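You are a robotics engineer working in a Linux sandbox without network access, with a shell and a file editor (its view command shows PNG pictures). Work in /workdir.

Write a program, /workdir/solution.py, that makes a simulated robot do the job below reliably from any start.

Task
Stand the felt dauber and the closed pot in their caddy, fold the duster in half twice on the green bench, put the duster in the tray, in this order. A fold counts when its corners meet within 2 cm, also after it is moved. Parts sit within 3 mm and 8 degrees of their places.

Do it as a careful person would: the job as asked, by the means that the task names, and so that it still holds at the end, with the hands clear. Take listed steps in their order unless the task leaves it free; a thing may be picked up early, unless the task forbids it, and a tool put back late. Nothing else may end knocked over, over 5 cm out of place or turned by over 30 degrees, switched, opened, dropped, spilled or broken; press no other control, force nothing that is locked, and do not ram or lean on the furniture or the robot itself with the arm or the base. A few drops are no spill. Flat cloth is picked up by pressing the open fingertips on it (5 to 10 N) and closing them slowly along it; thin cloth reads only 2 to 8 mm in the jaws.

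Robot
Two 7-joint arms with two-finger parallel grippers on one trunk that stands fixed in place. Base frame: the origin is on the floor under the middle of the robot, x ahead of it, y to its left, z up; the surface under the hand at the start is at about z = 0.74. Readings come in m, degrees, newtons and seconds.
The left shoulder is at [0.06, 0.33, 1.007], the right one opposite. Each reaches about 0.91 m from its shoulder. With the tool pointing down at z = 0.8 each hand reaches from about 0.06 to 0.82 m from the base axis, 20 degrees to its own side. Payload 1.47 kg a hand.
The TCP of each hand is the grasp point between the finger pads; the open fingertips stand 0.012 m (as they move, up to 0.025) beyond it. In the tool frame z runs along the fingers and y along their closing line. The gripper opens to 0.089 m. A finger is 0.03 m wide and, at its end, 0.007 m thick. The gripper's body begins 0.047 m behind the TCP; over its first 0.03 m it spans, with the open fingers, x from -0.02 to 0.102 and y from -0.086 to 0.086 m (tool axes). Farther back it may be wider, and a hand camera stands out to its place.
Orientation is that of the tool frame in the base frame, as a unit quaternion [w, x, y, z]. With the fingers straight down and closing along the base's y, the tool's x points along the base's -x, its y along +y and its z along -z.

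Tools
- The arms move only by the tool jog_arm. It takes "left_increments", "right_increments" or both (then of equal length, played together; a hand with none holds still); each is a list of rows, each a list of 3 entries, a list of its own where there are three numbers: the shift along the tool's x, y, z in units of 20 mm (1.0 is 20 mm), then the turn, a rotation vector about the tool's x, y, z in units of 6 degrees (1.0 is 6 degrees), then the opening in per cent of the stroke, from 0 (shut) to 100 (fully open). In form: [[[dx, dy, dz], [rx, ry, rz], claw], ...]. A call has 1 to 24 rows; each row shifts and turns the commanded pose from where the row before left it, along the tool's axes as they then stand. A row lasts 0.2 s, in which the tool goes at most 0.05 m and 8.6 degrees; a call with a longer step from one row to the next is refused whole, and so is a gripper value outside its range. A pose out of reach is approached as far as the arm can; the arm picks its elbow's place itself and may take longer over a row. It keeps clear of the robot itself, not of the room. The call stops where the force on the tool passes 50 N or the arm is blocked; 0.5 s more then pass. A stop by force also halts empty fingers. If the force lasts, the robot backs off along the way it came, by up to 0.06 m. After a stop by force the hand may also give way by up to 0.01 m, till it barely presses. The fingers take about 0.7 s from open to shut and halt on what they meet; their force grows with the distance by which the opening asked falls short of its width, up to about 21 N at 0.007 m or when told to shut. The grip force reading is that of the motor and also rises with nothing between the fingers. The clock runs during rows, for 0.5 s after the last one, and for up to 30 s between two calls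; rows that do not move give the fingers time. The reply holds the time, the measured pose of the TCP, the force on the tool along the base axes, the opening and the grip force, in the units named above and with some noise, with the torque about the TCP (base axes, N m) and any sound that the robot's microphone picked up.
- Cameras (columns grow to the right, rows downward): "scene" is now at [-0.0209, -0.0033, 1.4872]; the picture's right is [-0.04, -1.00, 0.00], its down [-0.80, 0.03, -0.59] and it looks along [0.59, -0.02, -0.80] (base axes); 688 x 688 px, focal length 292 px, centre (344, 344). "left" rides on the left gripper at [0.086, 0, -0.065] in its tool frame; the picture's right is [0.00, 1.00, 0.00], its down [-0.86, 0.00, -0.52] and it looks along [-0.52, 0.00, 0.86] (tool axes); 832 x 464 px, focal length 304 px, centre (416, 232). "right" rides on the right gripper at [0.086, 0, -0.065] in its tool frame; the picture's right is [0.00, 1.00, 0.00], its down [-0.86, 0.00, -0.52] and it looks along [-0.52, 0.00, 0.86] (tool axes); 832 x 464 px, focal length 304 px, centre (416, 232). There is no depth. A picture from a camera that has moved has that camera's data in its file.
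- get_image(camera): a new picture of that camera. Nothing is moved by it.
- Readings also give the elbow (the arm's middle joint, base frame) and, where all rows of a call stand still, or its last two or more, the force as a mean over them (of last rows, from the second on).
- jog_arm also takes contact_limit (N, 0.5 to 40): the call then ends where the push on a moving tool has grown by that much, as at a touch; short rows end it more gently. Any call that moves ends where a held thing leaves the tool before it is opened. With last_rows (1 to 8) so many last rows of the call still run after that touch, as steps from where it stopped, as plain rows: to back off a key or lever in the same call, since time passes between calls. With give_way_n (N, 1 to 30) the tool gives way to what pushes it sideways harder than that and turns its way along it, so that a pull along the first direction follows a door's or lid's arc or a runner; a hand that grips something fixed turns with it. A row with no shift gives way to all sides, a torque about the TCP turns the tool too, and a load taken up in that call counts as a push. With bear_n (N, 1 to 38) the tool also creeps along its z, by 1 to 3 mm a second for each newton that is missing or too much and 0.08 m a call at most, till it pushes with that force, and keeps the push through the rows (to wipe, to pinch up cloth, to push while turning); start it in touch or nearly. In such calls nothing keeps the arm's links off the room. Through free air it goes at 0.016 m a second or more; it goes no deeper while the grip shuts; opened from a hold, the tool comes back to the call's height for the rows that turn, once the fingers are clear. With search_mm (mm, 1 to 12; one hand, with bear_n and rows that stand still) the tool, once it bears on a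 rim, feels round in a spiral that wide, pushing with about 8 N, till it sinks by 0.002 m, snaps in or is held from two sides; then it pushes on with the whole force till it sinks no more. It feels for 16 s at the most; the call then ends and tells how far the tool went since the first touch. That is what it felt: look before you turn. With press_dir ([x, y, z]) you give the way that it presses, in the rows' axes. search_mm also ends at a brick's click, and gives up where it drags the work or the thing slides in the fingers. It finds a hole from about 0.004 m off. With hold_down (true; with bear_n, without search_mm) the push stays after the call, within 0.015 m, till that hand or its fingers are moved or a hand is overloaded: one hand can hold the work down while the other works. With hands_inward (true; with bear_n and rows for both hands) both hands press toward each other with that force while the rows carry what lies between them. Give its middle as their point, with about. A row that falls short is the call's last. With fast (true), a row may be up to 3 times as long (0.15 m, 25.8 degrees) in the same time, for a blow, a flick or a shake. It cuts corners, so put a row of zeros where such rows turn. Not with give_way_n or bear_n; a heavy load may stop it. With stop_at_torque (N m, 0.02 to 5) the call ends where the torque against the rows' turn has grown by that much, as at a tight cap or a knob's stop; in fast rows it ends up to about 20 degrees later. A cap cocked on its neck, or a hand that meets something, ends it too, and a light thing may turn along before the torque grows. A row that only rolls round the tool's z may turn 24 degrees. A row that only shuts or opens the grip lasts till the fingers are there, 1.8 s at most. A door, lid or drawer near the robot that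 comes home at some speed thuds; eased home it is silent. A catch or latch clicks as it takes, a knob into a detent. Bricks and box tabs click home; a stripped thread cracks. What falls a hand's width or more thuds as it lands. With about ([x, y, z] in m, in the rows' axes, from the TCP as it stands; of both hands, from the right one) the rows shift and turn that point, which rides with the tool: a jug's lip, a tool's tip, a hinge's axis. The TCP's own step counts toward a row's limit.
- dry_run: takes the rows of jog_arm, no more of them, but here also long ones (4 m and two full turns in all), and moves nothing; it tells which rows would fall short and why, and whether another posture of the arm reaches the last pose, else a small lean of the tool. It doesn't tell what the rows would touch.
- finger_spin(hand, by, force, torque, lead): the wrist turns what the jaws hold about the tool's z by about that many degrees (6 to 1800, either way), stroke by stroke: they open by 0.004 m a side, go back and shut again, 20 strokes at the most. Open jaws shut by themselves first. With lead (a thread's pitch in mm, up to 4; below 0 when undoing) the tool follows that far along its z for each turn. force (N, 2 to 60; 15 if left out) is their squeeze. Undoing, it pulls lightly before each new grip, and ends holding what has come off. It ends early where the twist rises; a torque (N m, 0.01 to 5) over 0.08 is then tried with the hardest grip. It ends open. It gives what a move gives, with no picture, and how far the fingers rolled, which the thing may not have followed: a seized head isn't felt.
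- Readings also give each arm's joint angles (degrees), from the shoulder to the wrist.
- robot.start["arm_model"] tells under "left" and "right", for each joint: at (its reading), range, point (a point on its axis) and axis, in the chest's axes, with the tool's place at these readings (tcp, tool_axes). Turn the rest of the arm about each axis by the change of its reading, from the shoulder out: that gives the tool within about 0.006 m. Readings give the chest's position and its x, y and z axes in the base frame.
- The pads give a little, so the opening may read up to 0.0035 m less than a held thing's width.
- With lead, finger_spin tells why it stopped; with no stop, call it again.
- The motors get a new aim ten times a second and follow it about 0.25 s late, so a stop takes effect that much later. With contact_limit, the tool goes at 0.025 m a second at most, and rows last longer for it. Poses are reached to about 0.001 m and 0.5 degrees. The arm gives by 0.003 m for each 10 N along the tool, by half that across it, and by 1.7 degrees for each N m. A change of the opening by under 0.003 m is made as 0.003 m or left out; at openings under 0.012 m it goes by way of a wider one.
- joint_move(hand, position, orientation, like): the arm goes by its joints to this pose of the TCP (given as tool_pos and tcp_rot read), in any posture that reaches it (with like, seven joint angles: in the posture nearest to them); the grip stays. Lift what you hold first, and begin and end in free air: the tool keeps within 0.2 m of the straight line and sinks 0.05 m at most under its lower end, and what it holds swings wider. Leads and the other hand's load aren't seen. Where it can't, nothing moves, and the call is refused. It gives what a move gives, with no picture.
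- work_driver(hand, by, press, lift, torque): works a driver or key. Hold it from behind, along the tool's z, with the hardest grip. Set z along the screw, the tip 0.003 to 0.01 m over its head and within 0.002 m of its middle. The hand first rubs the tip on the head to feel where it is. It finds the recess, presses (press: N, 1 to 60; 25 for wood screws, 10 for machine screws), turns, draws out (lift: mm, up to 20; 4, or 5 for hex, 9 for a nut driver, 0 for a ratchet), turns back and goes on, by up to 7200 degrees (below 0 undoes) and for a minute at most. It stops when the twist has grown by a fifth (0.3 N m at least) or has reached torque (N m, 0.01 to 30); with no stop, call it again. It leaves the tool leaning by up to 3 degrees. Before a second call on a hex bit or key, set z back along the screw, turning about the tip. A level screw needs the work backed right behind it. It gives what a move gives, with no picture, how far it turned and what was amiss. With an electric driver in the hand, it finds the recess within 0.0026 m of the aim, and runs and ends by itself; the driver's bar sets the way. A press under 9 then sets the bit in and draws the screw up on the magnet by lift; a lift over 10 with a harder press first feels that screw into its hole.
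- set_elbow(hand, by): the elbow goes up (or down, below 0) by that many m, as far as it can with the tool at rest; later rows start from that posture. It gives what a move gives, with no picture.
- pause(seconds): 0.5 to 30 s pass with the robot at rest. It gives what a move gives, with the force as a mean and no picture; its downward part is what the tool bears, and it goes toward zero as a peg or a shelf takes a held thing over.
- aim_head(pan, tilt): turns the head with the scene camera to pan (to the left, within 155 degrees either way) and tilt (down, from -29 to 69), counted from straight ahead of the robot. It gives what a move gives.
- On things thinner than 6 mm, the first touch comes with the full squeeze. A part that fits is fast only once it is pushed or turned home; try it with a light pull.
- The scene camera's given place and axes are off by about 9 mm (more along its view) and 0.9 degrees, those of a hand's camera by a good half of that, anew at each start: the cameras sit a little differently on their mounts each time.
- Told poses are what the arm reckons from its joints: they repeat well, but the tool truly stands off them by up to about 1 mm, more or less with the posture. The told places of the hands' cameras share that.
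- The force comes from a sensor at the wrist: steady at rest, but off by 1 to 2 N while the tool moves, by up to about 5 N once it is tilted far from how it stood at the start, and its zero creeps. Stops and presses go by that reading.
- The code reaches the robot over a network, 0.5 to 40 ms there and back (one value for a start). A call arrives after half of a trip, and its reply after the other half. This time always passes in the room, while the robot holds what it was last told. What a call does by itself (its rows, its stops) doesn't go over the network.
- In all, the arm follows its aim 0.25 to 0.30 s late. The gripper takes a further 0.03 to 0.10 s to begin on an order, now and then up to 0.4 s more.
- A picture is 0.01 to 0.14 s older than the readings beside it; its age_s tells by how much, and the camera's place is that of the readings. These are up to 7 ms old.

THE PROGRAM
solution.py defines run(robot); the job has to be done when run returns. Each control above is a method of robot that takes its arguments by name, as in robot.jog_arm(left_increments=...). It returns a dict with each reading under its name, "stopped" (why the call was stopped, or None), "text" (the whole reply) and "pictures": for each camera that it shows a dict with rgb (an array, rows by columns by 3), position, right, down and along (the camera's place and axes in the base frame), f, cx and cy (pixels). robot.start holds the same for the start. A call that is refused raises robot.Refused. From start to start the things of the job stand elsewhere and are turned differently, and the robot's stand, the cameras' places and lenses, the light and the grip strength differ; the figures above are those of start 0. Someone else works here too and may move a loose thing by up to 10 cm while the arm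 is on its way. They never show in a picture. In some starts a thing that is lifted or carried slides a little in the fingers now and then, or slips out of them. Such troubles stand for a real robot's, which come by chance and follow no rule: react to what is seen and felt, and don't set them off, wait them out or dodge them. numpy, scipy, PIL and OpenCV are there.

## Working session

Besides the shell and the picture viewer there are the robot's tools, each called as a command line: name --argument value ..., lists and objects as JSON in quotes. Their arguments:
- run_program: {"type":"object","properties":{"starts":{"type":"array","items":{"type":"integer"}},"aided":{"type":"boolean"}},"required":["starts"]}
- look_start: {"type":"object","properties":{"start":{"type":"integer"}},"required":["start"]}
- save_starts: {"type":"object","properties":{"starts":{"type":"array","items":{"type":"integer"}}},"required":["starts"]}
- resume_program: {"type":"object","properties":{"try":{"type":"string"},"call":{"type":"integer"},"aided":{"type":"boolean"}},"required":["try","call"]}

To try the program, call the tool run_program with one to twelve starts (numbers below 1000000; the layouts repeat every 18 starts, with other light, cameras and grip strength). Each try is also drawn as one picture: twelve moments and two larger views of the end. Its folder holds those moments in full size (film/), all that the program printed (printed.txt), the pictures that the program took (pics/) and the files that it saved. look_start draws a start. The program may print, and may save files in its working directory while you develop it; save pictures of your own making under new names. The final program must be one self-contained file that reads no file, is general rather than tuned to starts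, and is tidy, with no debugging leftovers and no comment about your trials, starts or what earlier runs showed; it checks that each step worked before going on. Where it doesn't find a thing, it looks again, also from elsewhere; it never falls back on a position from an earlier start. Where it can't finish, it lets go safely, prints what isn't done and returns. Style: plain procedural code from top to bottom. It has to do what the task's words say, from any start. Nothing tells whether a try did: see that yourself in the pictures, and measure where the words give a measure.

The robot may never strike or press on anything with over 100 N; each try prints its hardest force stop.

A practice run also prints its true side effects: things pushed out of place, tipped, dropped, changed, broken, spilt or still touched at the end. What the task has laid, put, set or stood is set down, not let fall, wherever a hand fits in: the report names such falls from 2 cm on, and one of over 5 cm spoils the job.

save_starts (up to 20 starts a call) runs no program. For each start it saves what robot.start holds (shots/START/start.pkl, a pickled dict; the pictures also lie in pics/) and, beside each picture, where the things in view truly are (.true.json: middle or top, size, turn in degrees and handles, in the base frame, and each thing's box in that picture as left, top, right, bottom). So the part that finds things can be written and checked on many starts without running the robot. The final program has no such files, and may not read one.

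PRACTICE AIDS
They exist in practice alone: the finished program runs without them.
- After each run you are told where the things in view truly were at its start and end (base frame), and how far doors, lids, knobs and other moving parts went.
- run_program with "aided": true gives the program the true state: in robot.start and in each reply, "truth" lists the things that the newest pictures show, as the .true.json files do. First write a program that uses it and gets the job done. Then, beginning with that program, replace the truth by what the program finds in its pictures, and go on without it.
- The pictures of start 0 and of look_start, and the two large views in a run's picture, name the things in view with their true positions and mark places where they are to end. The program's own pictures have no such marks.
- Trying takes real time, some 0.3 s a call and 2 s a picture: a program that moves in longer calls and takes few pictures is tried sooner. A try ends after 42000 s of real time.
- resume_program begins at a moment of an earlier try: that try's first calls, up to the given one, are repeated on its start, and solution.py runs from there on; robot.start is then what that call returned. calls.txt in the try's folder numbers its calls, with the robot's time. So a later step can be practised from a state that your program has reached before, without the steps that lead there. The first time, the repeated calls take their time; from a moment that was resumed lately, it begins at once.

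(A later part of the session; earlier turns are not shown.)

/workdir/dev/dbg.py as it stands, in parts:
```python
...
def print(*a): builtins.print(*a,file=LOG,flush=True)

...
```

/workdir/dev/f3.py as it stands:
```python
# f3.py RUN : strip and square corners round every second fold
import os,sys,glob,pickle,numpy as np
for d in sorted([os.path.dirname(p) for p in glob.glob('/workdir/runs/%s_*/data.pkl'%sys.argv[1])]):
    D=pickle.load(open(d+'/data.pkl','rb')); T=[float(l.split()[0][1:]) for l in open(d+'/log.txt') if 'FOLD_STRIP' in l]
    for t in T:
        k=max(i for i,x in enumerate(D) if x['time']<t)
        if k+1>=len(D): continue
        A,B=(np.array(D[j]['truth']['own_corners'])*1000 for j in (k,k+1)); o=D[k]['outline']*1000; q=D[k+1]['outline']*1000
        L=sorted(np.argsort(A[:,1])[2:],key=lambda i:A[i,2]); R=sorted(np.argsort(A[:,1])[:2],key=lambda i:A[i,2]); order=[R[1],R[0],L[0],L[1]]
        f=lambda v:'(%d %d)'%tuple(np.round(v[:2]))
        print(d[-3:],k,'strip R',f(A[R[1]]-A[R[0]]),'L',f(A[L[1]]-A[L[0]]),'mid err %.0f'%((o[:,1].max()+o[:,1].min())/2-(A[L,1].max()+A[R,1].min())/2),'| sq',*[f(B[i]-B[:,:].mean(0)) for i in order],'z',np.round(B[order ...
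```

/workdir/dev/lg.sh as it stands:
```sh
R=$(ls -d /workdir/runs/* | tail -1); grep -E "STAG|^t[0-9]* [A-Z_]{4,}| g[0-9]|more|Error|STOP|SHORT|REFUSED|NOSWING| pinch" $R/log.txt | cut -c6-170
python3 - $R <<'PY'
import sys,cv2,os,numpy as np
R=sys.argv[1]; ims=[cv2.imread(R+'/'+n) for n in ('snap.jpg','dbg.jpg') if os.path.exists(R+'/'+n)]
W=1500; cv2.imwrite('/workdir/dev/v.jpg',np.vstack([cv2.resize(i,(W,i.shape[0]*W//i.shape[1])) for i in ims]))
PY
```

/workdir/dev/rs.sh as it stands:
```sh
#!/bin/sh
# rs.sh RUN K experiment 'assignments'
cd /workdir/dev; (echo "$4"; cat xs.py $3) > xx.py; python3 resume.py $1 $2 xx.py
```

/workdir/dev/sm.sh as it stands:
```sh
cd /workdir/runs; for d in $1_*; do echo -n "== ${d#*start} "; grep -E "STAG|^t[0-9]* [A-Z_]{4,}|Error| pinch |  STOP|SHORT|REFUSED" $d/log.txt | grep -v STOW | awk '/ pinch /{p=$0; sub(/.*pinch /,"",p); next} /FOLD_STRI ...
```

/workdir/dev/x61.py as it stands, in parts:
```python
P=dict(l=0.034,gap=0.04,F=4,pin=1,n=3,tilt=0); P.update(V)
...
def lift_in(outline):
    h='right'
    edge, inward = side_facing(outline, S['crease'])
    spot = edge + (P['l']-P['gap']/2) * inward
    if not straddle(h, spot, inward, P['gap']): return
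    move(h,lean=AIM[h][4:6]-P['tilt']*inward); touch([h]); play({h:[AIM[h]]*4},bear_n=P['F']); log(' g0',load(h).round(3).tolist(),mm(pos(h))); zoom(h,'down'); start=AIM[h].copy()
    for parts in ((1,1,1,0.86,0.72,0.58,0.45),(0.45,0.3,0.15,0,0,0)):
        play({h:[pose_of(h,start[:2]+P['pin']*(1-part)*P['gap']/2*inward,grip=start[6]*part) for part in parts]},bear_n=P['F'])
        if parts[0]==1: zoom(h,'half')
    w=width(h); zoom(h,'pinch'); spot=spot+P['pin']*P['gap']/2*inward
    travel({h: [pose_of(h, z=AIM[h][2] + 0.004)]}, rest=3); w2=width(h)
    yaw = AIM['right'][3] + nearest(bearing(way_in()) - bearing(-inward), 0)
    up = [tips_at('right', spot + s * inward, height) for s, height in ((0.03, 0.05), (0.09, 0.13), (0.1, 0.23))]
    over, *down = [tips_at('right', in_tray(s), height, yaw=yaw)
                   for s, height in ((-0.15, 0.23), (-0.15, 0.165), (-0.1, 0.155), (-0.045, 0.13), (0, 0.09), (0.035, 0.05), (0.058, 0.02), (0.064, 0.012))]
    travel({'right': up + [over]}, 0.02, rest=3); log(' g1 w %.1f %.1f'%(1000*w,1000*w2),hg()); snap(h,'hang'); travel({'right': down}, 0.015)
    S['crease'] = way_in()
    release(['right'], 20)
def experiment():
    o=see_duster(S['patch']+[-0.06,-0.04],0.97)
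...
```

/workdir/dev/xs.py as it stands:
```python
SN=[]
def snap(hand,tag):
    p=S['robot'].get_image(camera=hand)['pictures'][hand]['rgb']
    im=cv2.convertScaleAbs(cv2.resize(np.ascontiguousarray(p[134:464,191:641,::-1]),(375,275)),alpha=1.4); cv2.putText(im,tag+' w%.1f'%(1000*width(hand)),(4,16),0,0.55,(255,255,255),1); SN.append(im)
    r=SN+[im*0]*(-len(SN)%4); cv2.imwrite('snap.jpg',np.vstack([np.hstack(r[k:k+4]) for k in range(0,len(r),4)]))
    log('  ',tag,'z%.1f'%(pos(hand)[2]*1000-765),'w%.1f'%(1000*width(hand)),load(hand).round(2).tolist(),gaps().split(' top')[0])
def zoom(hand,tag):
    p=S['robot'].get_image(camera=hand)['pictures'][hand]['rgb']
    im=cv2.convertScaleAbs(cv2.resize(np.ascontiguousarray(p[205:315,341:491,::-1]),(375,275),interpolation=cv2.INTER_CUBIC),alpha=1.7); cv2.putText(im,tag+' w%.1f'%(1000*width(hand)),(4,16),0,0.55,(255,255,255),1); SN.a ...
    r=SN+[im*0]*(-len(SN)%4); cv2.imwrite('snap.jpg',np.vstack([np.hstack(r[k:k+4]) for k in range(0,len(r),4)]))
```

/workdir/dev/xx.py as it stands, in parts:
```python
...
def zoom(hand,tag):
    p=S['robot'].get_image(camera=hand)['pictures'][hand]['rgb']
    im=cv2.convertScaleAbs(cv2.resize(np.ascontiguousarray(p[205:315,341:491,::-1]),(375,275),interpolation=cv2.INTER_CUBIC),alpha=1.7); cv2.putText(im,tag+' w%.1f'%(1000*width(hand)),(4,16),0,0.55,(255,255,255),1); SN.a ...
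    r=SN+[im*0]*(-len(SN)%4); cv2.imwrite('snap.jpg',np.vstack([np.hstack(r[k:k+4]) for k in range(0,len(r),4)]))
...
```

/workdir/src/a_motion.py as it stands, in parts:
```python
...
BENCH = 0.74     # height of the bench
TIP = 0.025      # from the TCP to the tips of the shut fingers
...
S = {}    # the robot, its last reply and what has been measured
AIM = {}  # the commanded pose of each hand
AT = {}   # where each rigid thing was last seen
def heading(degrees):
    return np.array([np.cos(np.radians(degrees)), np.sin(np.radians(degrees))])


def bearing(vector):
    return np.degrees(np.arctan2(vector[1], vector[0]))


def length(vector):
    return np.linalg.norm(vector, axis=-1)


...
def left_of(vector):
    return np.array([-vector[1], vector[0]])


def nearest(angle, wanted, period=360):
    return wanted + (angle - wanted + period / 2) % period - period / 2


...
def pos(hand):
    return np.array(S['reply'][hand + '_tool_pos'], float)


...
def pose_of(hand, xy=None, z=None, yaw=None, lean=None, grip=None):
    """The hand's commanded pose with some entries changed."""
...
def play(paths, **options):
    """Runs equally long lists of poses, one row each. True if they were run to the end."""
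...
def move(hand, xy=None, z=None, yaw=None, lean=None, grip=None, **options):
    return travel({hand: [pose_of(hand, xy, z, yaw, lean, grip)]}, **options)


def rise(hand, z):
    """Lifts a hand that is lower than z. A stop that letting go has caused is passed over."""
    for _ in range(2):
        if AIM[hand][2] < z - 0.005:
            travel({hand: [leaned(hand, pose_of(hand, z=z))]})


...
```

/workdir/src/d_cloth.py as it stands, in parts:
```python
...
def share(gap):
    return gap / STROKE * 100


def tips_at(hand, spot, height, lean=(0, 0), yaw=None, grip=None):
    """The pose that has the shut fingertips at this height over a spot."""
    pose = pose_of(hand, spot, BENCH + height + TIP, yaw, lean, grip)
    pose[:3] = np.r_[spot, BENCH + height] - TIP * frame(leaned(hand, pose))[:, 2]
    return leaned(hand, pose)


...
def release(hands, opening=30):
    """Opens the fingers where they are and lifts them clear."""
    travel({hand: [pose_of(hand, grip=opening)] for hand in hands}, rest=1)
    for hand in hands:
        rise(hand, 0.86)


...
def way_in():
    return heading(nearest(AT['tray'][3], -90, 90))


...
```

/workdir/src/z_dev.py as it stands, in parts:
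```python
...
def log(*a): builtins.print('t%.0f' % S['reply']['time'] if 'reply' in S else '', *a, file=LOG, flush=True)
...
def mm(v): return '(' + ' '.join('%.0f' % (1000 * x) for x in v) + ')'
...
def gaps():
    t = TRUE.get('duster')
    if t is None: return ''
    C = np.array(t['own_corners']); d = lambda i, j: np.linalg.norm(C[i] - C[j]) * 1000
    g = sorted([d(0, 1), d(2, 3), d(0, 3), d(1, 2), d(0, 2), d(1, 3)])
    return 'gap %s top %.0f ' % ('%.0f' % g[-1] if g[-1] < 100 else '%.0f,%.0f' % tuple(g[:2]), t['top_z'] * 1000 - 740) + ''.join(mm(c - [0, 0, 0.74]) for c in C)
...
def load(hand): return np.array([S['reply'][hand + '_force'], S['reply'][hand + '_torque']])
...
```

resume_program --try "152_start208" --call 224 --aided true

```text
start 208: the program ran to its end; ended at 518 s after 66 calls; force stops 0; side effects: none; picture: runs/156_start208/film.png
truly, at the start (base frame, m): caddy middle [0.469, -0.256, 0.748], turned -92.0 degrees; turned pot middle [0.392, -0.113, 0.759], turned -137.0 degrees; turned lid middle [0.342, -0.277, 0.756], turned -88.0 degrees; felt dauber middle [0.331, -0.351, 0.767], turned -37.0 degrees; duster middle [0.56, 0.101, 0.76], its own corners [[0.599, 0.137, 0.745], [0.66, 0.079, 0.76], [0.456, 0.049, 0.741], [0.549, 0.181, 0.743]], 28% lying open; green bench top [0.64, -0.37, 0.74], turned 180.0 degrees; tray top [0.647, -0.24, 0.745], turned -88.0 degrees; maple pillar middle [0.412, -0.423, 0.822], turned -90.0 degrees; maple pillar middle [0.412, -0.471, 0.822], turned -90.0 degrees; red candle middle [0.358, -0.423, 0.78], turned -90.0 degrees; maple pillar middle [0.412, -0.519, 0.822], turned -90.0 degrees; red candle middle [0.358, -0.471, 0.78], turned -90.0 degrees; red candle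 middle [0.358, -0.519, 0.78], turned -90.0 degrees; maple pillar middle [0.412, -0.567, 0.822], turned -90.0 degrees; pillar rack middle [0.385, -0.495, 0.752], turned -90.0 degrees; red tape gun middle [0.504, 0.4, 0.769], turned 0.0 degrees
truly, at the end (base frame, m): caddy middle [0.469, -0.257, 0.748], turned -92.0 degrees; turned pot middle [0.47, -0.228, 0.763], turned -136.0 degrees; turned lid middle [0.471, -0.228, 0.79], turned -87.0 degrees; felt dauber middle [0.469, -0.299, 0.771], turned -37.0 degrees; duster middle [0.42, 0.016, 0.745], its own corners [[0.495, 0.093, 0.741], [0.492, 0.094, 0.741], [0.502, 0.076, 0.746], [0.492, 0.086, 0.741]], 25% lying open; green bench top [0.64, -0.37, 0.74], turned 180.0 degrees; tray top [0.647, -0.24, 0.745], turned -88.0 degrees; maple pillar middle [0.412, -0.567, 0.822], turned -90.0 degrees; maple pillar middle [0.412, -0.519, 0.822], turned -90.0 degrees; maple pillar middle [0.412, -0.471, 0.822], turned -90.0 degrees; maple pillar middle [0.412, -0.423, 0.822], turned -90.0 degrees; red candle middle [0.358, -0.567, 0.78], turned -90.0 degrees; red candle middle [0.358, -0.519, 0.78], turned -90.0 degrees; turned tree middle [0.358, -0.646, 0.783], turned -90.0 degrees; red candle middle [0.358, -0.471, 0.78], turned -90.0 degrees; turned tree middle [0.358, -0.693, 0.783], turned -90.0 degrees
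truly, parts that move: postal carton back bottom flap turns from 90 (shut) to 0 (open) degrees: 0 at the start, 0 to 0 on the way, 0 at the end; postal carton right bottom flap turns from 90 (shut) to 0 (open) degrees: -0 at the start, -0 to -0 on the way, -0 at the end; postal carton back wall turns from 90 (shut) to 0 (open) degrees: 178 at the start, 178 to 178 on the way, 178 at the end; postal carton right wall turns from 90 (shut) to 0 (open) degrees: 2 at the start, 2 to 2 on the way, 2 at the end; postal carton back top flap turns from 90 (shut) to 0 (open) degrees: 0 at the start, 0 to 0 on the way, 0 at the end
```

```bash
cd /workdir/dev; sh lg.sh
```

```text
 pinch True [2.1]
 g1 w [2.1 2.1 0. ] (-148 189 -251)(-150 191 -251)(-143 179 -246)(-150 182 -251) w 0.0
 g9 gap 15 from 353 (-268)
 pinch True [2.1]
 g1 w [2.1 2.1 0. ] (-148 184 -252)(-151 185 -252)(-141 167 -247)(-151 177 -252) w 0.0
 g9 gap 21 from 347 (-262)
```

View /workdir/dev/v.jpg

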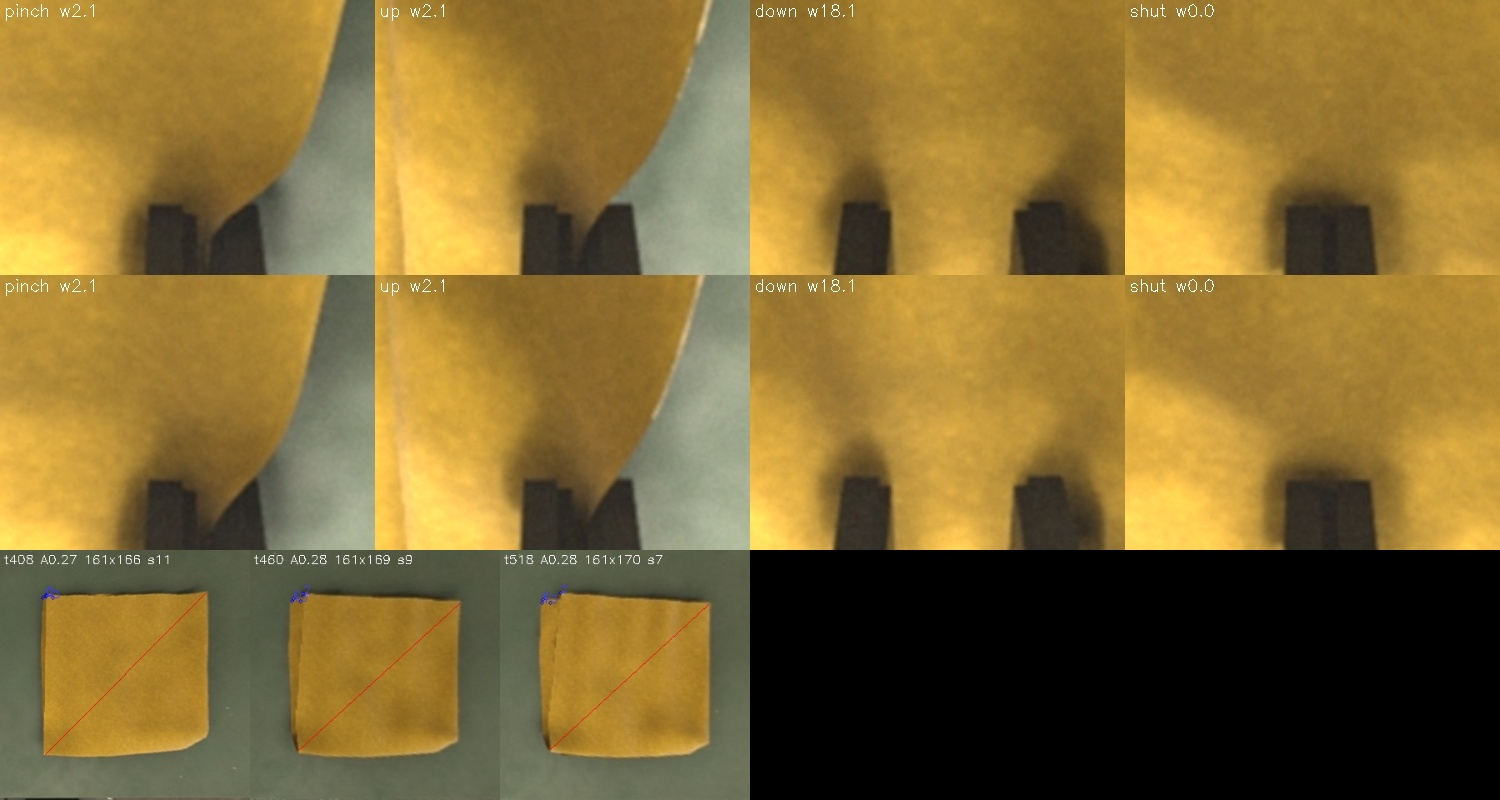

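```bash
cd /workdir/dev; sh rs.sh 152_start208 7 x61.py "V=dict(n=3,F=10,tilt=1,pin=0,l=0.04,gap=0.042)"
```

```text
['224 406.4 s get_image\n']
```

resume_program --try "152_start208" --call 224 --aided true

```text
start 208: the program ran to its end; ended at 451 s after 29 calls; force stops 0; side effects: none; picture: runs/157_start208/film.png
truly, at the start (base frame, m): caddy middle [0.469, -0.256, 0.748], turned -92.0 degrees; turned pot middle [0.392, -0.113, 0.759], turned -137.0 degrees; turned lid middle [0.342, -0.277, 0.756], turned -88.0 degrees; felt dauber middle [0.331, -0.351, 0.767], turned -37.0 degrees; duster middle [0.56, 0.101, 0.76], its own corners [[0.599, 0.137, 0.745], [0.66, 0.079, 0.76], [0.456, 0.049, 0.741], [0.549, 0.181, 0.743]], 28% lying open; green bench top [0.64, -0.37, 0.74], turned 180.0 degrees; tray top [0.647, -0.24, 0.745], turned -88.0 degrees; maple pillar middle [0.412, -0.423, 0.822], turned -90.0 degrees; maple pillar middle [0.412, -0.471, 0.822], turned -90.0 degrees; red candle middle [0.358, -0.423, 0.78], turned -90.0 degrees; maple pillar middle [0.412, -0.519, 0.822], turned -90.0 degrees; red candle middle [0.358, -0.471, 0.78], turned -90.0 degrees; red candle middle [0.358, -0.519, 0.78], turned -90.0 degrees; maple pillar middle [0.412, -0.567, 0.822], turned -90.0 degrees; pillar rack middle [0.385, -0.495, 0.752], turned -90.0 degrees; red tape gun middle [0.504, 0.4, 0.769], turned 0.0 degrees
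truly, at the end (base frame, m): caddy middle [0.469, -0.257, 0.748], turned -92.0 degrees; turned pot middle [0.47, -0.228, 0.763], turned -136.0 degrees; turned lid middle [0.471, -0.228, 0.79], turned -87.0 degrees; felt dauber middle [0.469, -0.299, 0.771], turned -37.0 degrees; duster middle [0.643, -0.243, 0.751], its own corners [[0.715, -0.16, 0.746], [0.695, -0.156, 0.746], [0.717, -0.175, 0.75], [0.71, -0.165, 0.746]], 24% lying open; green bench top [0.64, -0.37, 0.74], turned 180.0 degrees; tray top [0.647, -0.24, 0.745], turned -88.0 degrees; tray middle [0.647, -0.24, 0.755], turned -88.0 degrees; postal carton back bottom flap middle [0.391, 0.6, 0.751], turned to 0.0 degrees (shut 90.0, open 0.0); postal carton right bottom flap middle [0.395, 0.57, 0.744], turned to -0.0 degrees (shut 90.0, open 0.0); postal carton back wall middle [0.48, 0.6, 0.751], turned to 178.0 degrees (shut 90.0, open 0.0); postal carton right wall middle [0.48, 0.57, 0.744], turned to 2.0 degrees (shut 90.0, open 0.0); postal carton back top flap middle [0.569, 0.6, 0.751], turned to 0.0 degrees (shut 90.0, open 0.0); red tape gun middle [0.504, 0.4, 0.769], turned 0.0 degrees; maple pillar middle [0.412, -0.423, 0.822], turned -90.0 degrees; vane wheel middle [0.578, -0.48, 0.763], turned -90.0 degrees
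truly, parts that move: postal carton back bottom flap turns from 90 (shut) to 0 (open) degrees: 0 at the start, 0 to 0 on the way, 0 at the end; postal carton right bottom flap turns from 90 (shut) to 0 (open) degrees: -0 at the start, -0 to -0 on the way, -0 at the end; postal carton back wall turns from 90 (shut) to 0 (open) degrees: 178 at the start, 178 to 178 on the way, 178 at the end; postal carton right wall turns from 90 (shut) to 0 (open) degrees: 2 at the start, 2 to 2 on the way, 2 at the end; postal carton back top flap turns from 90 (shut) to 0 (open) degrees: 0 at the start, 0 to 0 on the way, 0 at the end
```

```bash
cd /workdir/dev; sh lg.sh
```

```text
 g0 [[-1.4, 1.8, 9.2], [0.26, -0.06, 0.01]] (417 -39 765)
 g1 w 5.5 3.2 (66 -10 -168)(41 -8 -170)(61 15 -148)(62 -11 -168) w 2.5
 g9 gap 29 from 94 (6)
```

View /workdir/dev/v.jpg

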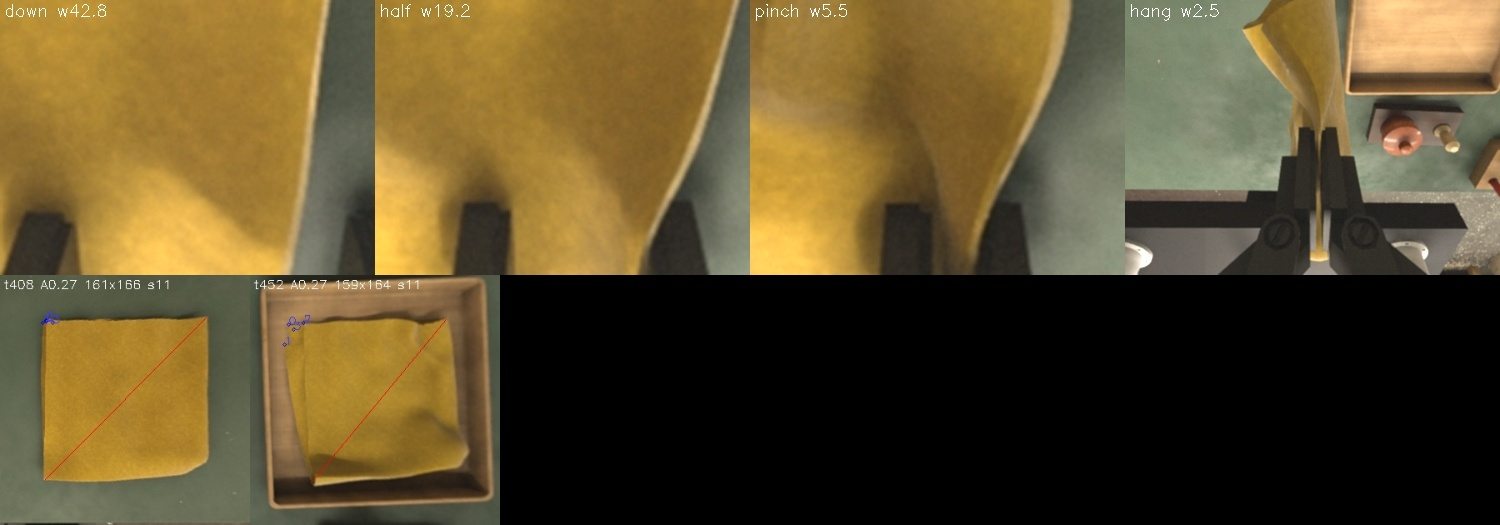

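```bash
cd /workdir; diff src_bak9/d_cloth.py src/d_cloth.py | grep -E "^[<>].*(span|middle, end|slope|away)" | cut -c1-190; sh dev/sm.sh 137 | grep -oE "F2\[[^]]*\]( E[0-9]+ \([^)]*\)g[0-9]+)?" | tr '\n' ';'; echo; python3 dev/f3.py 137
```

```text
< def back_to_back(steps, turn, span, step):
> def back_to_back(steps, turn, span, step=0.02):
<     turn, span = bearing(far - near), length(far - near) - 0.04
>     turn, span = bearing(far - near), length(far - near) - 0.042
<     middle, end = (near + far) / 2, np.array([max(near[0], 0.33) + 0.08, S['patch'][1] - 0.1])
>     middle, end = (near + far) / 2 - 0.001 * heading(turn), np.array([max(near[0], 0.35) + 0.07, S['patch'][1] - 0.1])
<             and back_to_back([(middle, 0.06, 55)], turn, span, 0.035) and pinch(SIDE)):
>             and back_to_back([(middle, 0.06, 55)], turn, span, 0.035) and pinch_layers(SIDE, 8)):
<     slope = [(end + s * way, height, 0) for s, height in ((-0.24, 0.16), (-0.235, 0.148), (-0.16, 0.12), (-0.06, 0.04), (-0.02, 0.012), (0, 0.007))]
<     if not (back_to_back([(middle, 0.04, 0), (middle, 0.165, 0)] + slope, turn, span, 0.02) and all(map(has_cloth, SIDE))):
>     slope = [(end + s * way, height, 0) for s, height in ((-0.24, 0.142), (-0.19, 0.112), (-0.085, 0.028), (-0.05, 0.012), (0, 0.008))]
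>     if not (back_to_back(up, turn, span) and back_to_back(slope, turn, span, 0.014) and all(map(has_cloth, SIDE))):
>     away = [(end + s * way, height, grip) for s, height, grip in ((0, 0.008, 16), (0, 0.008, 20), (0, 0.014, 22), (0.028, 0.02, 22), (0.028, 0.1, 35))]
<         if back_to_back([(end, 0.007, 16)] * 3 + [(end, 0.1, 16)], turn, span, 0.02):
>         if back_to_back(away, turn, span):
F2[3.2, 6.4] E3 (1 -3)g24;F2[2.7, 2.7] E32 (15 -28)g53;F2[7.2, 2.7] E5 (4 -3)g18;F2[3.6, 1.4] E17 (1 17)g21;F2[6.8, 2.9] E17 (9 -14)g27;F2[3.5, 6.5] E7 (7 2)g11;F2[7.5, 2.9] E20 (0 20)g23;F2[8.1, 6.9] E18 (6 -17)g25;F2[7.2, 7.2] E33 (11 -30)g34;F2[7.2, 3.2] E57 (-56 10)g64;F2[2.0, 8.5] E41 (26 -32)g36;F2[7.9, 2.4] E12 (6 -11)g19;F2[7.5, 2.4] E9 (-9 3)g18;F2[4.0, 3.2] E7 (6 -3)g24;F2[7.9, 1.9] E5 (-4 2)g21;F2[1.9, 2.9];
155 5 strip R (6 8) L (4 1) mid err 2 | sq (2 -17) (-3 5) (0 7) (0 4) z [1, 1, 2, 3]
155 21 strip R (32 10) L (3 11) mid err 1 | sq (24 -17) (-24 6) (-6 7) (6 5) z [2, 1, 1, 1]
155 27 strip R (-4 -7) L (0 9) mid err 0 | sq (-2 4) (2 -12) (-4 4) (4 4) z [1, 1, 3, 7]
156 4 strip R (6 6) L (1 -6) mid err 4 | sq (-1 -3) (4 5) (1 4) (-5 -5) z [1, 1, 10, 17]
156 14 strip R (5 7) L (-9 -3) mid err -2 | sq (8 -16) (-2 3) (-2 9) (-5 4) z [2, 1, 1, 12]
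157 8 strip R (5 4) L (-1 -2) mid err 1 | sq (2 -6) (0 2) (2 5) (-4 -2) z [1, 1, 2, 4]
158 7 strip R (4 -1) L (2 -3) mid err -3 | sq (9 -6) (-3 6) (-3 4) (-4 -4) z [1, 1, 12, 20]
160 6 strip R (3 8) L (-1 1) mid err -2 | sq (8 -14) (-4 8) (-2 -2) (-2 8) z [1, 1, 3, 1]
160 15 strip R (0 8) L (4 0) mid err -2 | sq (12 -19) (-9 8) (-2 7) (0 3) z [1, 1, 2, 3]
161 9 strip R (3 1) L (10 9) mid err -0 | sq (30 -1) (-21 -16) (-32 16) (22 2) z [1, 2, 1, 1]
161 20 strip R (4 -4) L (0 7) mid err -2 | sq (20 -14) (-11 -11) (-8 9) (0 15) z [1, 1, 2, 1]
162 4 strip R (7 8) L (0 2) mid err 4 | sq (8 -9) (-2 5) (-4 6) (-2 -3) z [1, 1, 1, 3]
164 6 strip R (5 9) L (2 5) mid err 2 | sq (4 -11) (-5 3) (-2 6) (3 2) z [1, 1, 1, 3]
168 22 strip R (19 -11) L (7 0) mid err -1 | sq (8 -4) (-14 -8) (2 4) (4 7) z [1, 5, 9, 9]
171 6 strip R (4 3) L (-2 5) mid err 0 | sq (-4 -10) (-9 2) (6 0) (7 8) z [1, 1, 2, 1]
171 19 strip R (4 6) L (-7 6) mid err -0 | sq (-30 -26) (32 -7) (30 0) (-33 32) z [1, 1, 1, 11]
```

```bash
cd /workdir; grep -l "def comb" src_bak*/d_cloth.py; awk '/^def (comb|lay_in_tray|lift_in|even_up|trim)/{p=1} /^$/{if(p&&++n>=2){p=0;n=0}} p' src_bak8/d_cloth.py | cut -c1-170 | head -70
```

```text
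src_bak8/d_cloth.py
def comb(outline, crease, depths):
    """Brushes the top layer away from a crease, along the open side beside it, from these depths behind the open side opposite."""
    edge, inward = side_facing(outline, -crease)
    sideways = unit(left_of(inward) * (left_of(inward) @ -closed_corner(outline)[1]))
    hand = nearer_hand(edge)
    for aside, depth in depths:
        brush(hand, edge + aside * sideways + depth * inward, -inward)

def lay_in_tray(outline):
    """Brings the folded duster into the tray. True if it is seen to lie there with its corners together."""
    for _ in range(10):
        if outline is None or not 0.2 < cover(outline) < 0.33:
            return False
        middle, (goal, way) = sides_of(outline)[0].mean(0), doorstep()
        if from_tray(outline) < 0.098:
            outline, neat = neaten(outline)
            return neat and from_tray(outline) < 0.104
        if length(middle - AT['tray'][:2]) < 0.05:
            slide(outline, AT['tray'][:2], way_in())
            goal = AT['tray'][:2]
        elif length(middle - AT['tray'][:2]) < 0.18 or length(middle - goal) < 0.012 and side_facing(outline, way)[1] @ way < -0.993:
            draw_in(outline)
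            goal = AT['tray'][:2]
        else:
            slide(outline, goal, way)
        outline = see_both(goal)
    return False
```

```bash
cd /workdir/dev; cat > ln2.py <<'EOF'
import sys,pickle,glob,numpy as np
exec(''.join(open(f).read() for f in sorted(glob.glob('/workdir/src/[a-e]_*.py'))))
seen={}
for d in sorted(glob.glob('/workdir/runs/152_*')+glob.glob('/workdir/runs/149_*')+glob.glob('/workdir/runs/147_*')+glob.glob('/workdir/runs/137_*')):
    n=int(d.split('start')[1])%18
    if n in seen: continue
    try: x=pickle.load(open(d+'/data.pkl','rb'))[0]
    except Exception: continue
    S.update(x['S']); AT.update(x['AT']); AIM.update(x['AIM']); out=''
    for w in (-90,180):
        way=heading(nearest(AT['tray'][3],w,90))
        L=[tips_at('right',AT['tray'][:2]+s*way,h,yaw=-180)[4:6] for s,h in ((-.15,.21),(-.15,.165),(-.1,.155),(-.045,.13),(0,.09))]
        out+=' | %d: '%bearing(way)+' '.join('%d/%d'%(length(l),l@left_of(way)) for l in L)
    seen[n]='%2d tray %s'%(n,AT['tray'][:2].round(2))+out
for n in sorted(seen): print(seen[n])
EOF
python3 ln2.py; python3 - <<'EOF'
import cv2,glob,numpy as np,pickle
ims=[]
for n in (200,201,202,205,206,209):
    C=pickle.load(open('/workdir/runs/152_start%d/close.pkl'%n,'rb'))
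    im=cv2.convertScaleAbs(C[-1]['rgb'][100:464,190:640,::-1],alpha=1.3); cv2.putText(im,str(n),(4,20),0,.7,(255,255,255),2); ims.append(im)
cv2.imwrite('/workdir/dev/v.jpg',np.vstack([np.hstack(ims[:3]),np.hstack(ims[3:])]))
EOF
```

```text
 0 tray [ 0.69 -0.24] | -114: 13/9 10/7 3/2 0/0 0/0 | 155: 20/-9 18/-8 8/-3 0/0 0/0
 1 tray [ 0.58 -0.24] | -81: 0/0 0/0 0/0 0/0 0/0 | -171: 1/0 0/0 0/0 0/0 0/0
 2 tray [ 0.65 -0.21] | -81: 0/0 0/0 0/0 0/0 0/0 | -171: 17/0 13/0 4/0 0/0 0/0
 3 tray [ 0.59 -0.09] | -80: 0/0 0/0 0/0 0/0 0/0 | -170: 11/-2 8/-1 0/0 0/0 0/0
 4 tray [ 0.7  -0.22] | -75: 0/0 0/0 0/0 0/0 0/0 | -165: 26/1 23/1 13/1 0/0 0/0
 5 tray [ 0.71 -0.24] | -70: 0/0 0/0 0/0 0/0 0/0 | -160: 25/4 23/4 12/2 1/0 0/0
 6 tray [ 0.7  -0.18] | -94: 11/9 7/7 3/2 0/0 0/0 | 175: 27/-6 25/-6 14/-3 3/0 0/0
 7 tray [ 0.56 -0.16] | -93: 0/0 0/0 0/0 0/0 0/0 | 176: 0/0 0/0 0/0 0/0 0/0
 8 tray [ 0.74 -0.31] | -83: 2/2 0/0 0/0 0/0 0/0 | -173: 32/2 29/2 19/1 7/0 0/0
 9 tray [ 0.73 -0.15] | -101: 20/16 18/14 12/9 5/4 0/0 | 168: 32/-11 30/-11 19/-7 9/-3 0/0
10 tray [ 0.65 -0.24] | -87: 0/0 0/0 0/0 0/0 0/0 | -177: 14/-1 12/-1 2/0 0/0 0/0
11 tray [ 0.54 -0.16] | -68: 0/0 0/0 0/0 0/0 0/0 | -158: 0/0 0/0 0/0 0/0 0/0
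12 tray [ 0.55 -0.21] | -92: 0/0 0/0 0/0 0/0 0/0 | 177: 0/0 0/0 0/0 0/0 0/0
13 tray [ 0.56 -0.17] | -108: 0/0 0/0 0/0 0/0 0/0 | 161: 0/0 0/0 0/0 0/0 0/0
14 tray [ 0.58 -0.15] | -97: 0/0 0/0 0/0 0/0 0/0 | 172: 2/-1 0/0 0/0 0/0 0/0
15 tray [ 0.63 -0.1 ] | -96: 6/4 2/2 0/0 0/0 0/0 | 173: 17/-6 14/-5 4/-1 0/0 0/0
16 tray [ 0.64 -0.12] | -76: 0/0 0/0 0/0 0/0 0/0 | -166: 19/-1 17/-1 7/0 0/0 0/0
17 tray [ 0.65 -0.23] | -66: 0/0 0/0 0/0 0/0 0/0 | -156: 14/2 11/2 1/0 0/0 0/0
```

View /workdir/dev/v.jpg

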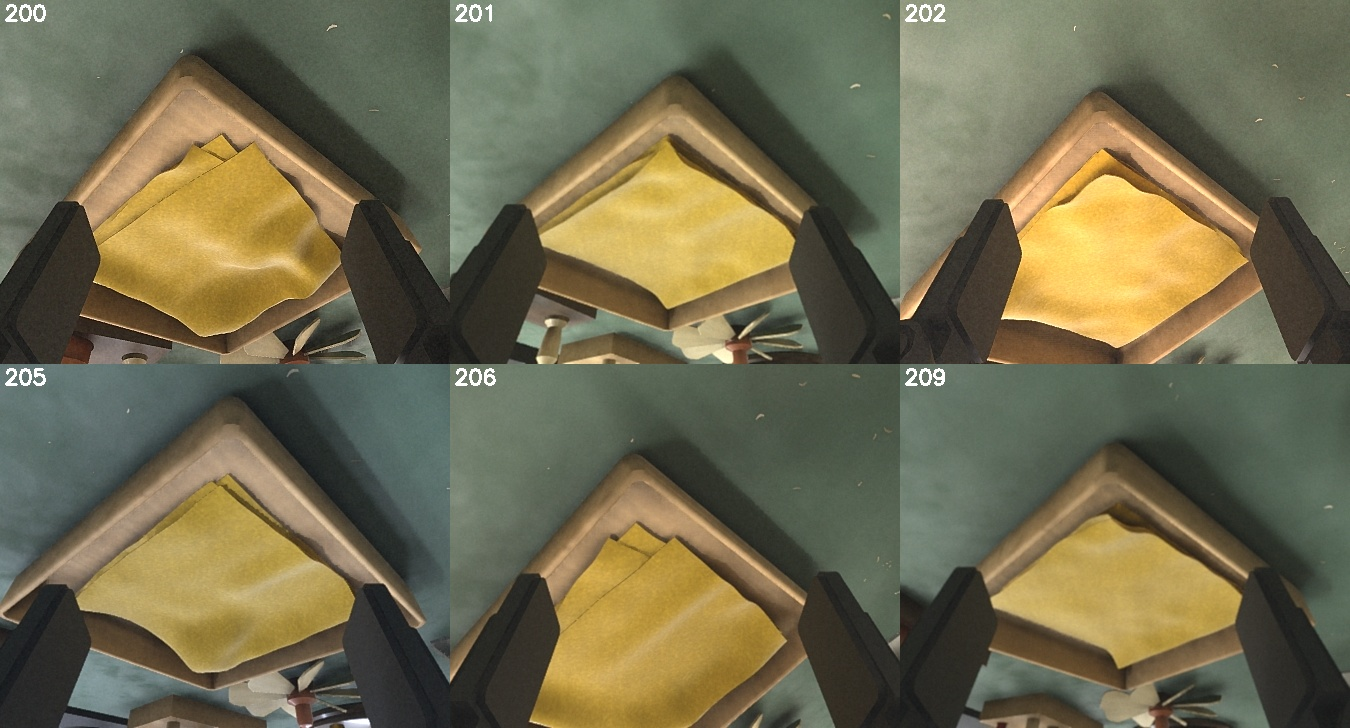

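```bash
cd /workdir/dev; python3 - <<'EOF'
s=open('x61.py').read()
s=s.replace("    release(['right'], 20)\n","""    move(h,z=BENCH+0.008,step=0.004,contact_limit=2); log(' g2',gaps(),mm(pos(h))); start=AIM[h].copy()
    play({h:[pose_of(h,start[:2]-P['sh']*part*way_in(),grip=share(P['op'])*part) for part in np.r_[0,0,np.linspace(0.2,1,6),1]]},bear_n=P['F2']); zoom(h,'open'); log(' g3',gaps())
    rise(h,0.86)
""")
open('x63.py','w').write(s)
EOF
sh rs.sh 152_start208 7 x63.py "V=dict(n=3,F=10,tilt=1,pin=0,l=0.04,gap=0.042,sh=0.008,op=0.028,F2=5)"
```

```text
['224 406.4 s get_image\n']
```

resume_program --try "152_start208" --call 224 --aided true

```text
start 208: the program ran to its end; ended at 459 s after 31 calls; force stops 0; side effects: none; picture: runs/158_start208/film.png
truly, at the start (base frame, m): caddy middle [0.469, -0.256, 0.748], turned -92.0 degrees; turned pot middle [0.392, -0.113, 0.759], turned -137.0 degrees; turned lid middle [0.342, -0.277, 0.756], turned -88.0 degrees; felt dauber middle [0.331, -0.351, 0.767], turned -37.0 degrees; duster middle [0.56, 0.101, 0.76], its own corners [[0.599, 0.137, 0.745], [0.66, 0.079, 0.76], [0.456, 0.049, 0.741], [0.549, 0.181, 0.743]], 28% lying open; green bench top [0.64, -0.37, 0.74], turned 180.0 degrees; tray top [0.647, -0.24, 0.745], turned -88.0 degrees; maple pillar middle [0.412, -0.423, 0.822], turned -90.0 degrees; maple pillar middle [0.412, -0.471, 0.822], turned -90.0 degrees; red candle middle [0.358, -0.423, 0.78], turned -90.0 degrees; maple pillar middle [0.412, -0.519, 0.822], turned -90.0 degrees; red candle middle [0.358, -0.471, 0.78], turned -90.0 degrees; red candle middle [0.358, -0.519, 0.78], turned -90.0 degrees; maple pillar middle [0.412, -0.567, 0.822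], turned -90.0 degrees; pillar rack middle [0.385, -0.495, 0.752], turned -90.0 degrees; red tape gun middle [0.504, 0.4, 0.769], turned 0.0 degrees
truly, at the end (base frame, m): caddy middle [0.469, -0.257, 0.748], turned -92.0 degrees; turned pot middle [0.47, -0.228, 0.763], turned -136.0 degrees; turned lid middle [0.471, -0.228, 0.79], turned -87.0 degrees; felt dauber middle [0.469, -0.299, 0.771], turned -37.0 degrees; duster middle [0.656, -0.245, 0.75], its own corners [[0.731, -0.168, 0.746], [0.725, -0.167, 0.747], [0.738, -0.184, 0.751], [0.726, -0.172, 0.746]], 25% lying open; green bench top [0.64, -0.37, 0.74], turned 180.0 degrees; tray top [0.647, -0.24, 0.745], turned -88.0 degrees; tray middle [0.647, -0.24, 0.755], turned -88.0 degrees; postal carton back bottom flap middle [0.391, 0.6, 0.751], turned to 0.0 degrees (shut 90.0, open 0.0); postal carton right bottom flap middle [0.395, 0.57, 0.744], turned to -0.0 degrees (shut 90.0, open 0.0); postal carton back wall middle [0.48, 0.6, 0.751], turned to 178.0 degrees (shut 90.0, open 0.0); postal carton right wall middle [0.48, 0.57, 0.744], turned to 2.0 degrees (shut 90.0, open 0.0); postal carton back top flap middle [0.569, 0.6, 0.751], turned to 0.0 degrees (shut 90.0, open 0.0); red tape gun middle [0.504, 0.4, 0.769], turned 0.0 degrees; maple pillar middle [0.412, -0.423, 0.822], turned -90.0 degrees; vane wheel middle [0.578, -0.48, 0.763], turned -90.0 degrees
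truly, parts that move: postal carton back bottom flap turns from 90 (shut) to 0 (open) degrees: 0 at the start, 0 to 0 on the way, 0 at the end; postal carton right bottom flap turns from 90 (shut) to 0 (open) degrees: -0 at the start, -0 to -0 on the way, -0 at the end; postal carton back wall turns from 90 (shut) to 0 (open) degrees: 178 at the start, 178 to 178 on the way, 178 at the end; postal carton right wall turns from 90 (shut) to 0 (open) degrees: 2 at the start, 2 to 2 on the way, 2 at the end; postal carton back top flap turns from 90 (shut) to 0 (open) degrees: 0 at the start, 0 to 0 on the way, 0 at the end
```

```bash
cd /workdir/dev; sh lg.sh
```

```text
 g0 [[-1.3, 2.0, 8.6], [0.23, -0.06, 0.01]] (417 -39 765)
 g1 w 8.0 6.5 (76 -11 -164)(65 -8 -165)(69 21 -149)(72 -16 -165) w 2.9
 g2 gap 22 top 40 (730 -171 6)(724 -170 7)(738 -187 11)(726 -174 6) (651 -300 781)
 g3 gap 22 top 37 (731 -168 6)(725 -167 7)(738 -184 11)(727 -172 6)
 g9 gap 22 from 93 (8)
```

View /workdir/dev/v.jpg

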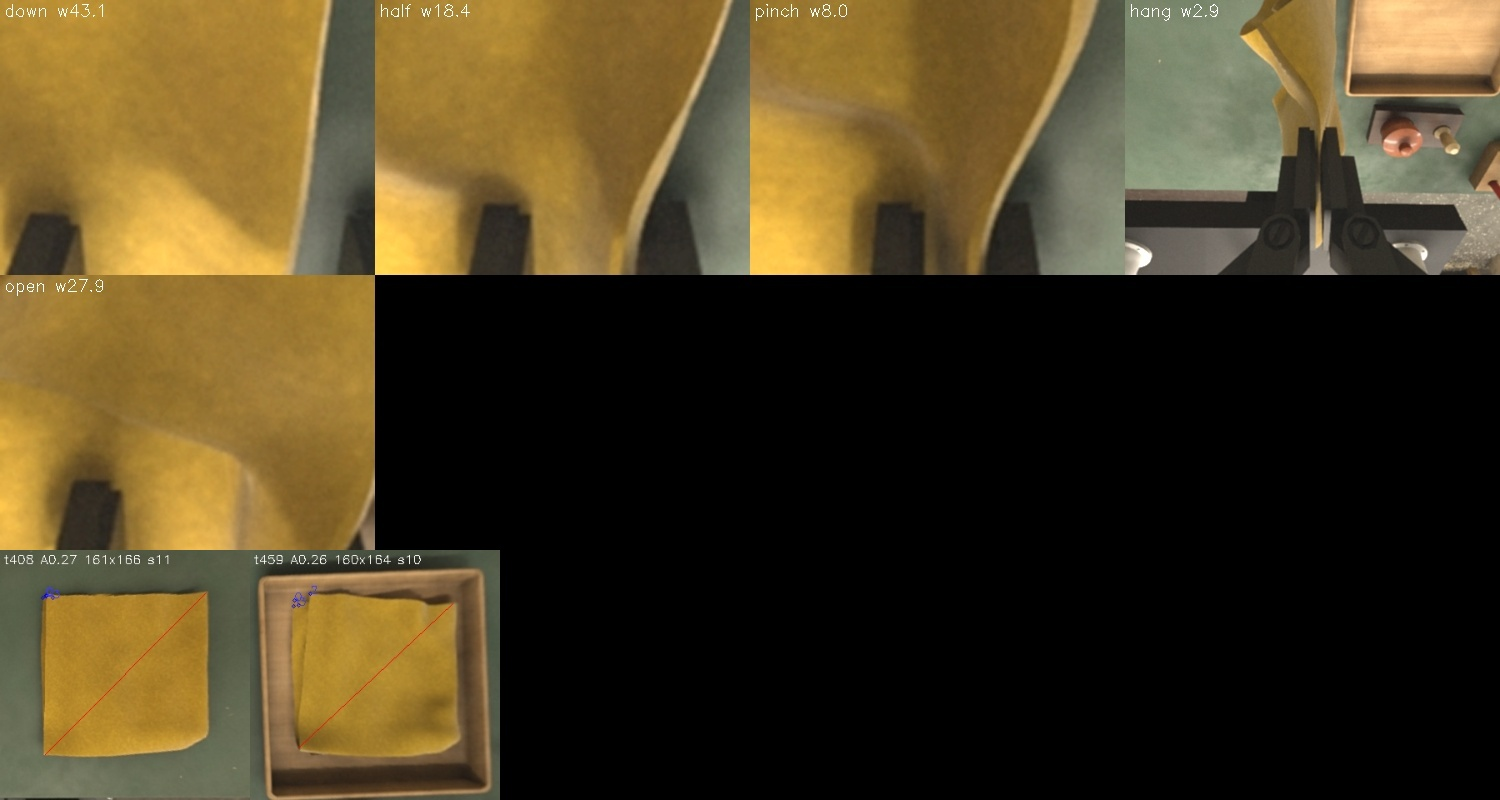

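```bash
cd /workdir/dev; python3 - <<'EOF'
s=open('x63.py').read()
s=s.replace("move(h,z=BENCH+0.008,step=0.004,contact_limit=2);","move(h,z=BENCH+0.005+TIP+0.001,step=0.004); play({h:[AIM[h]]*4},bear_n=P['F2']);")
open('x63.py','w').write(s)
EOF
sh rs.sh 152_start208 7 x63.py "V=dict(n=3,F=10,tilt=1,pin=0,l=0.04,gap=0.042,sh=0.012,op=0.032,F2=6)"
```

```text
['224 406.4 s get_image\n']
```

resume_program --try "152_start208" --call 224 --aided true

```text
start 208: the program ran to its end; ended at 497 s after 58 calls; force stops 0; side effects: none; picture: runs/159_start208/film.png
truly, at the start (base frame, m): caddy middle [0.469, -0.256, 0.748], turned -92.0 degrees; turned pot middle [0.392, -0.113, 0.759], turned -137.0 degrees; turned lid middle [0.342, -0.277, 0.756], turned -88.0 degrees; felt dauber middle [0.331, -0.351, 0.767], turned -37.0 degrees; duster middle [0.56, 0.101, 0.76], its own corners [[0.599, 0.137, 0.745], [0.66, 0.079, 0.76], [0.456, 0.049, 0.741], [0.549, 0.181, 0.743]], 28% lying open; green bench top [0.64, -0.37, 0.74], turned 180.0 degrees; tray top [0.647, -0.24, 0.745], turned -88.0 degrees; maple pillar middle [0.412, -0.423, 0.822], turned -90.0 degrees; maple pillar middle [0.412, -0.471, 0.822], turned -90.0 degrees; red candle middle [0.358, -0.423, 0.78], turned -90.0 degrees; maple pillar middle [0.412, -0.519, 0.822], turned -90.0 degrees; red candle middle [0.358, -0.471, 0.78], turned -90.0 degrees; red candle middle [0.358, -0.519, 0.78], turned -90.0 degrees; maple pillar middle [0.412, -0.567, 0.822], turned -90.0 degrees; pillar rack middle [0.385, -0.495, 0.752], turned -90.0 degrees; red tape gun middle [0.504, 0.4, 0.769], turned 0.0 degrees
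truly, at the end (base frame, m): caddy middle [0.469, -0.257, 0.748], turned -92.0 degrees; turned pot middle [0.47, -0.228, 0.763], turned -136.0 degrees; turned lid middle [0.471, -0.228, 0.79], turned -87.0 degrees; felt dauber middle [0.469, -0.299, 0.771], turned -37.0 degrees; duster middle [0.644, -0.232, 0.75], its own corners [[0.709, -0.148, 0.746], [0.708, -0.149, 0.747], [0.745, -0.19, 0.747], [0.7, -0.152, 0.746]], 27% lying open; green bench top [0.64, -0.37, 0.74], turned 180.0 degrees; tray top [0.647, -0.24, 0.745], turned -88.0 degrees; tray middle [0.647, -0.24, 0.755], turned -88.0 degrees; postal carton back bottom flap middle [0.391, 0.6, 0.751], turned to 0.0 degrees (shut 90.0, open 0.0); postal carton right bottom flap middle [0.395, 0.57, 0.744], turned to -0.0 degrees (shut 90.0, open 0.0); postal carton back wall middle [0.48, 0.6, 0.751], turned to 178.0 degrees (shut 90.0, open 0.0); postal carton right wall middle [0.48, 0.57, 0.744], turned to 2.0 degrees (shut 90.0, open 0.0); postal carton back top flap middle [0.569, 0.6, 0.751], turned to 0.0 degrees (shut 90.0, open 0.0); red tape gun middle [0.504, 0.4, 0.769], turned 0.0 degrees; maple pillar middle [0.412, -0.423, 0.822], turned -90.0 degrees; vane wheel middle [0.578, -0.48, 0.763], turned -90.0 degrees
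truly, parts that move: postal carton back bottom flap turns from 90 (shut) to 0 (open) degrees: 0 at the start, 0 to 0 on the way, 0 at the end; postal carton right bottom flap turns from 90 (shut) to 0 (open) degrees: -0 at the start, -0 to -0 on the way, -0 at the end; postal carton back wall turns from 90 (shut) to 0 (open) degrees: 178 at the start, 178 to 178 on the way, 178 at the end; postal carton right wall turns from 90 (shut) to 0 (open) degrees: 2 at the start, 2 to 2 on the way, 2 at the end; postal carton back top flap turns from 90 (shut) to 0 (open) degrees: 0 at the start, 0 to 0 on the way, 0 at the end
```

```bash
cd /workdir/dev; sh lg.sh
```

```text
 g0 [[-1.3, 1.9, 9.1], [0.25, -0.06, 0.01]] (417 -39 765)
 g1 w 7.6 4.4 (74 -14 -164)(68 -9 -163)(62 39 -146)(66 -23 -169) w 2.5
 g2 gap 26 top 43 (717 -167 6)(712 -166 7)(729 -185 9)(708 -171 5) (649 -303 773)
 g3 gap 26 top 40 (715 -151 6)(710 -150 6)(728 -169 9)(707 -157 5)
 g9 gap 26 from 89 (-4)
 g0 [[-2.1, 2.2, 8.9], [0.21, -0.03, 0.05]] (651 -297 770)
 g1 w 3.6 3.2 (61 -9 -168)(60 -5 -165)(102 11 -115)(42 -43 -168) w 3.2
 g2 gap 60 top 42 (711 -160 6)(709 -161 7)(745 -205 12)(702 -164 6) (648 -304 772)
 g3 gap 59 top 41 (709 -148 5)(708 -149 7)(745 -190 7)(700 -152 5)
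 g9 gap 59 from 97 (-8)
```

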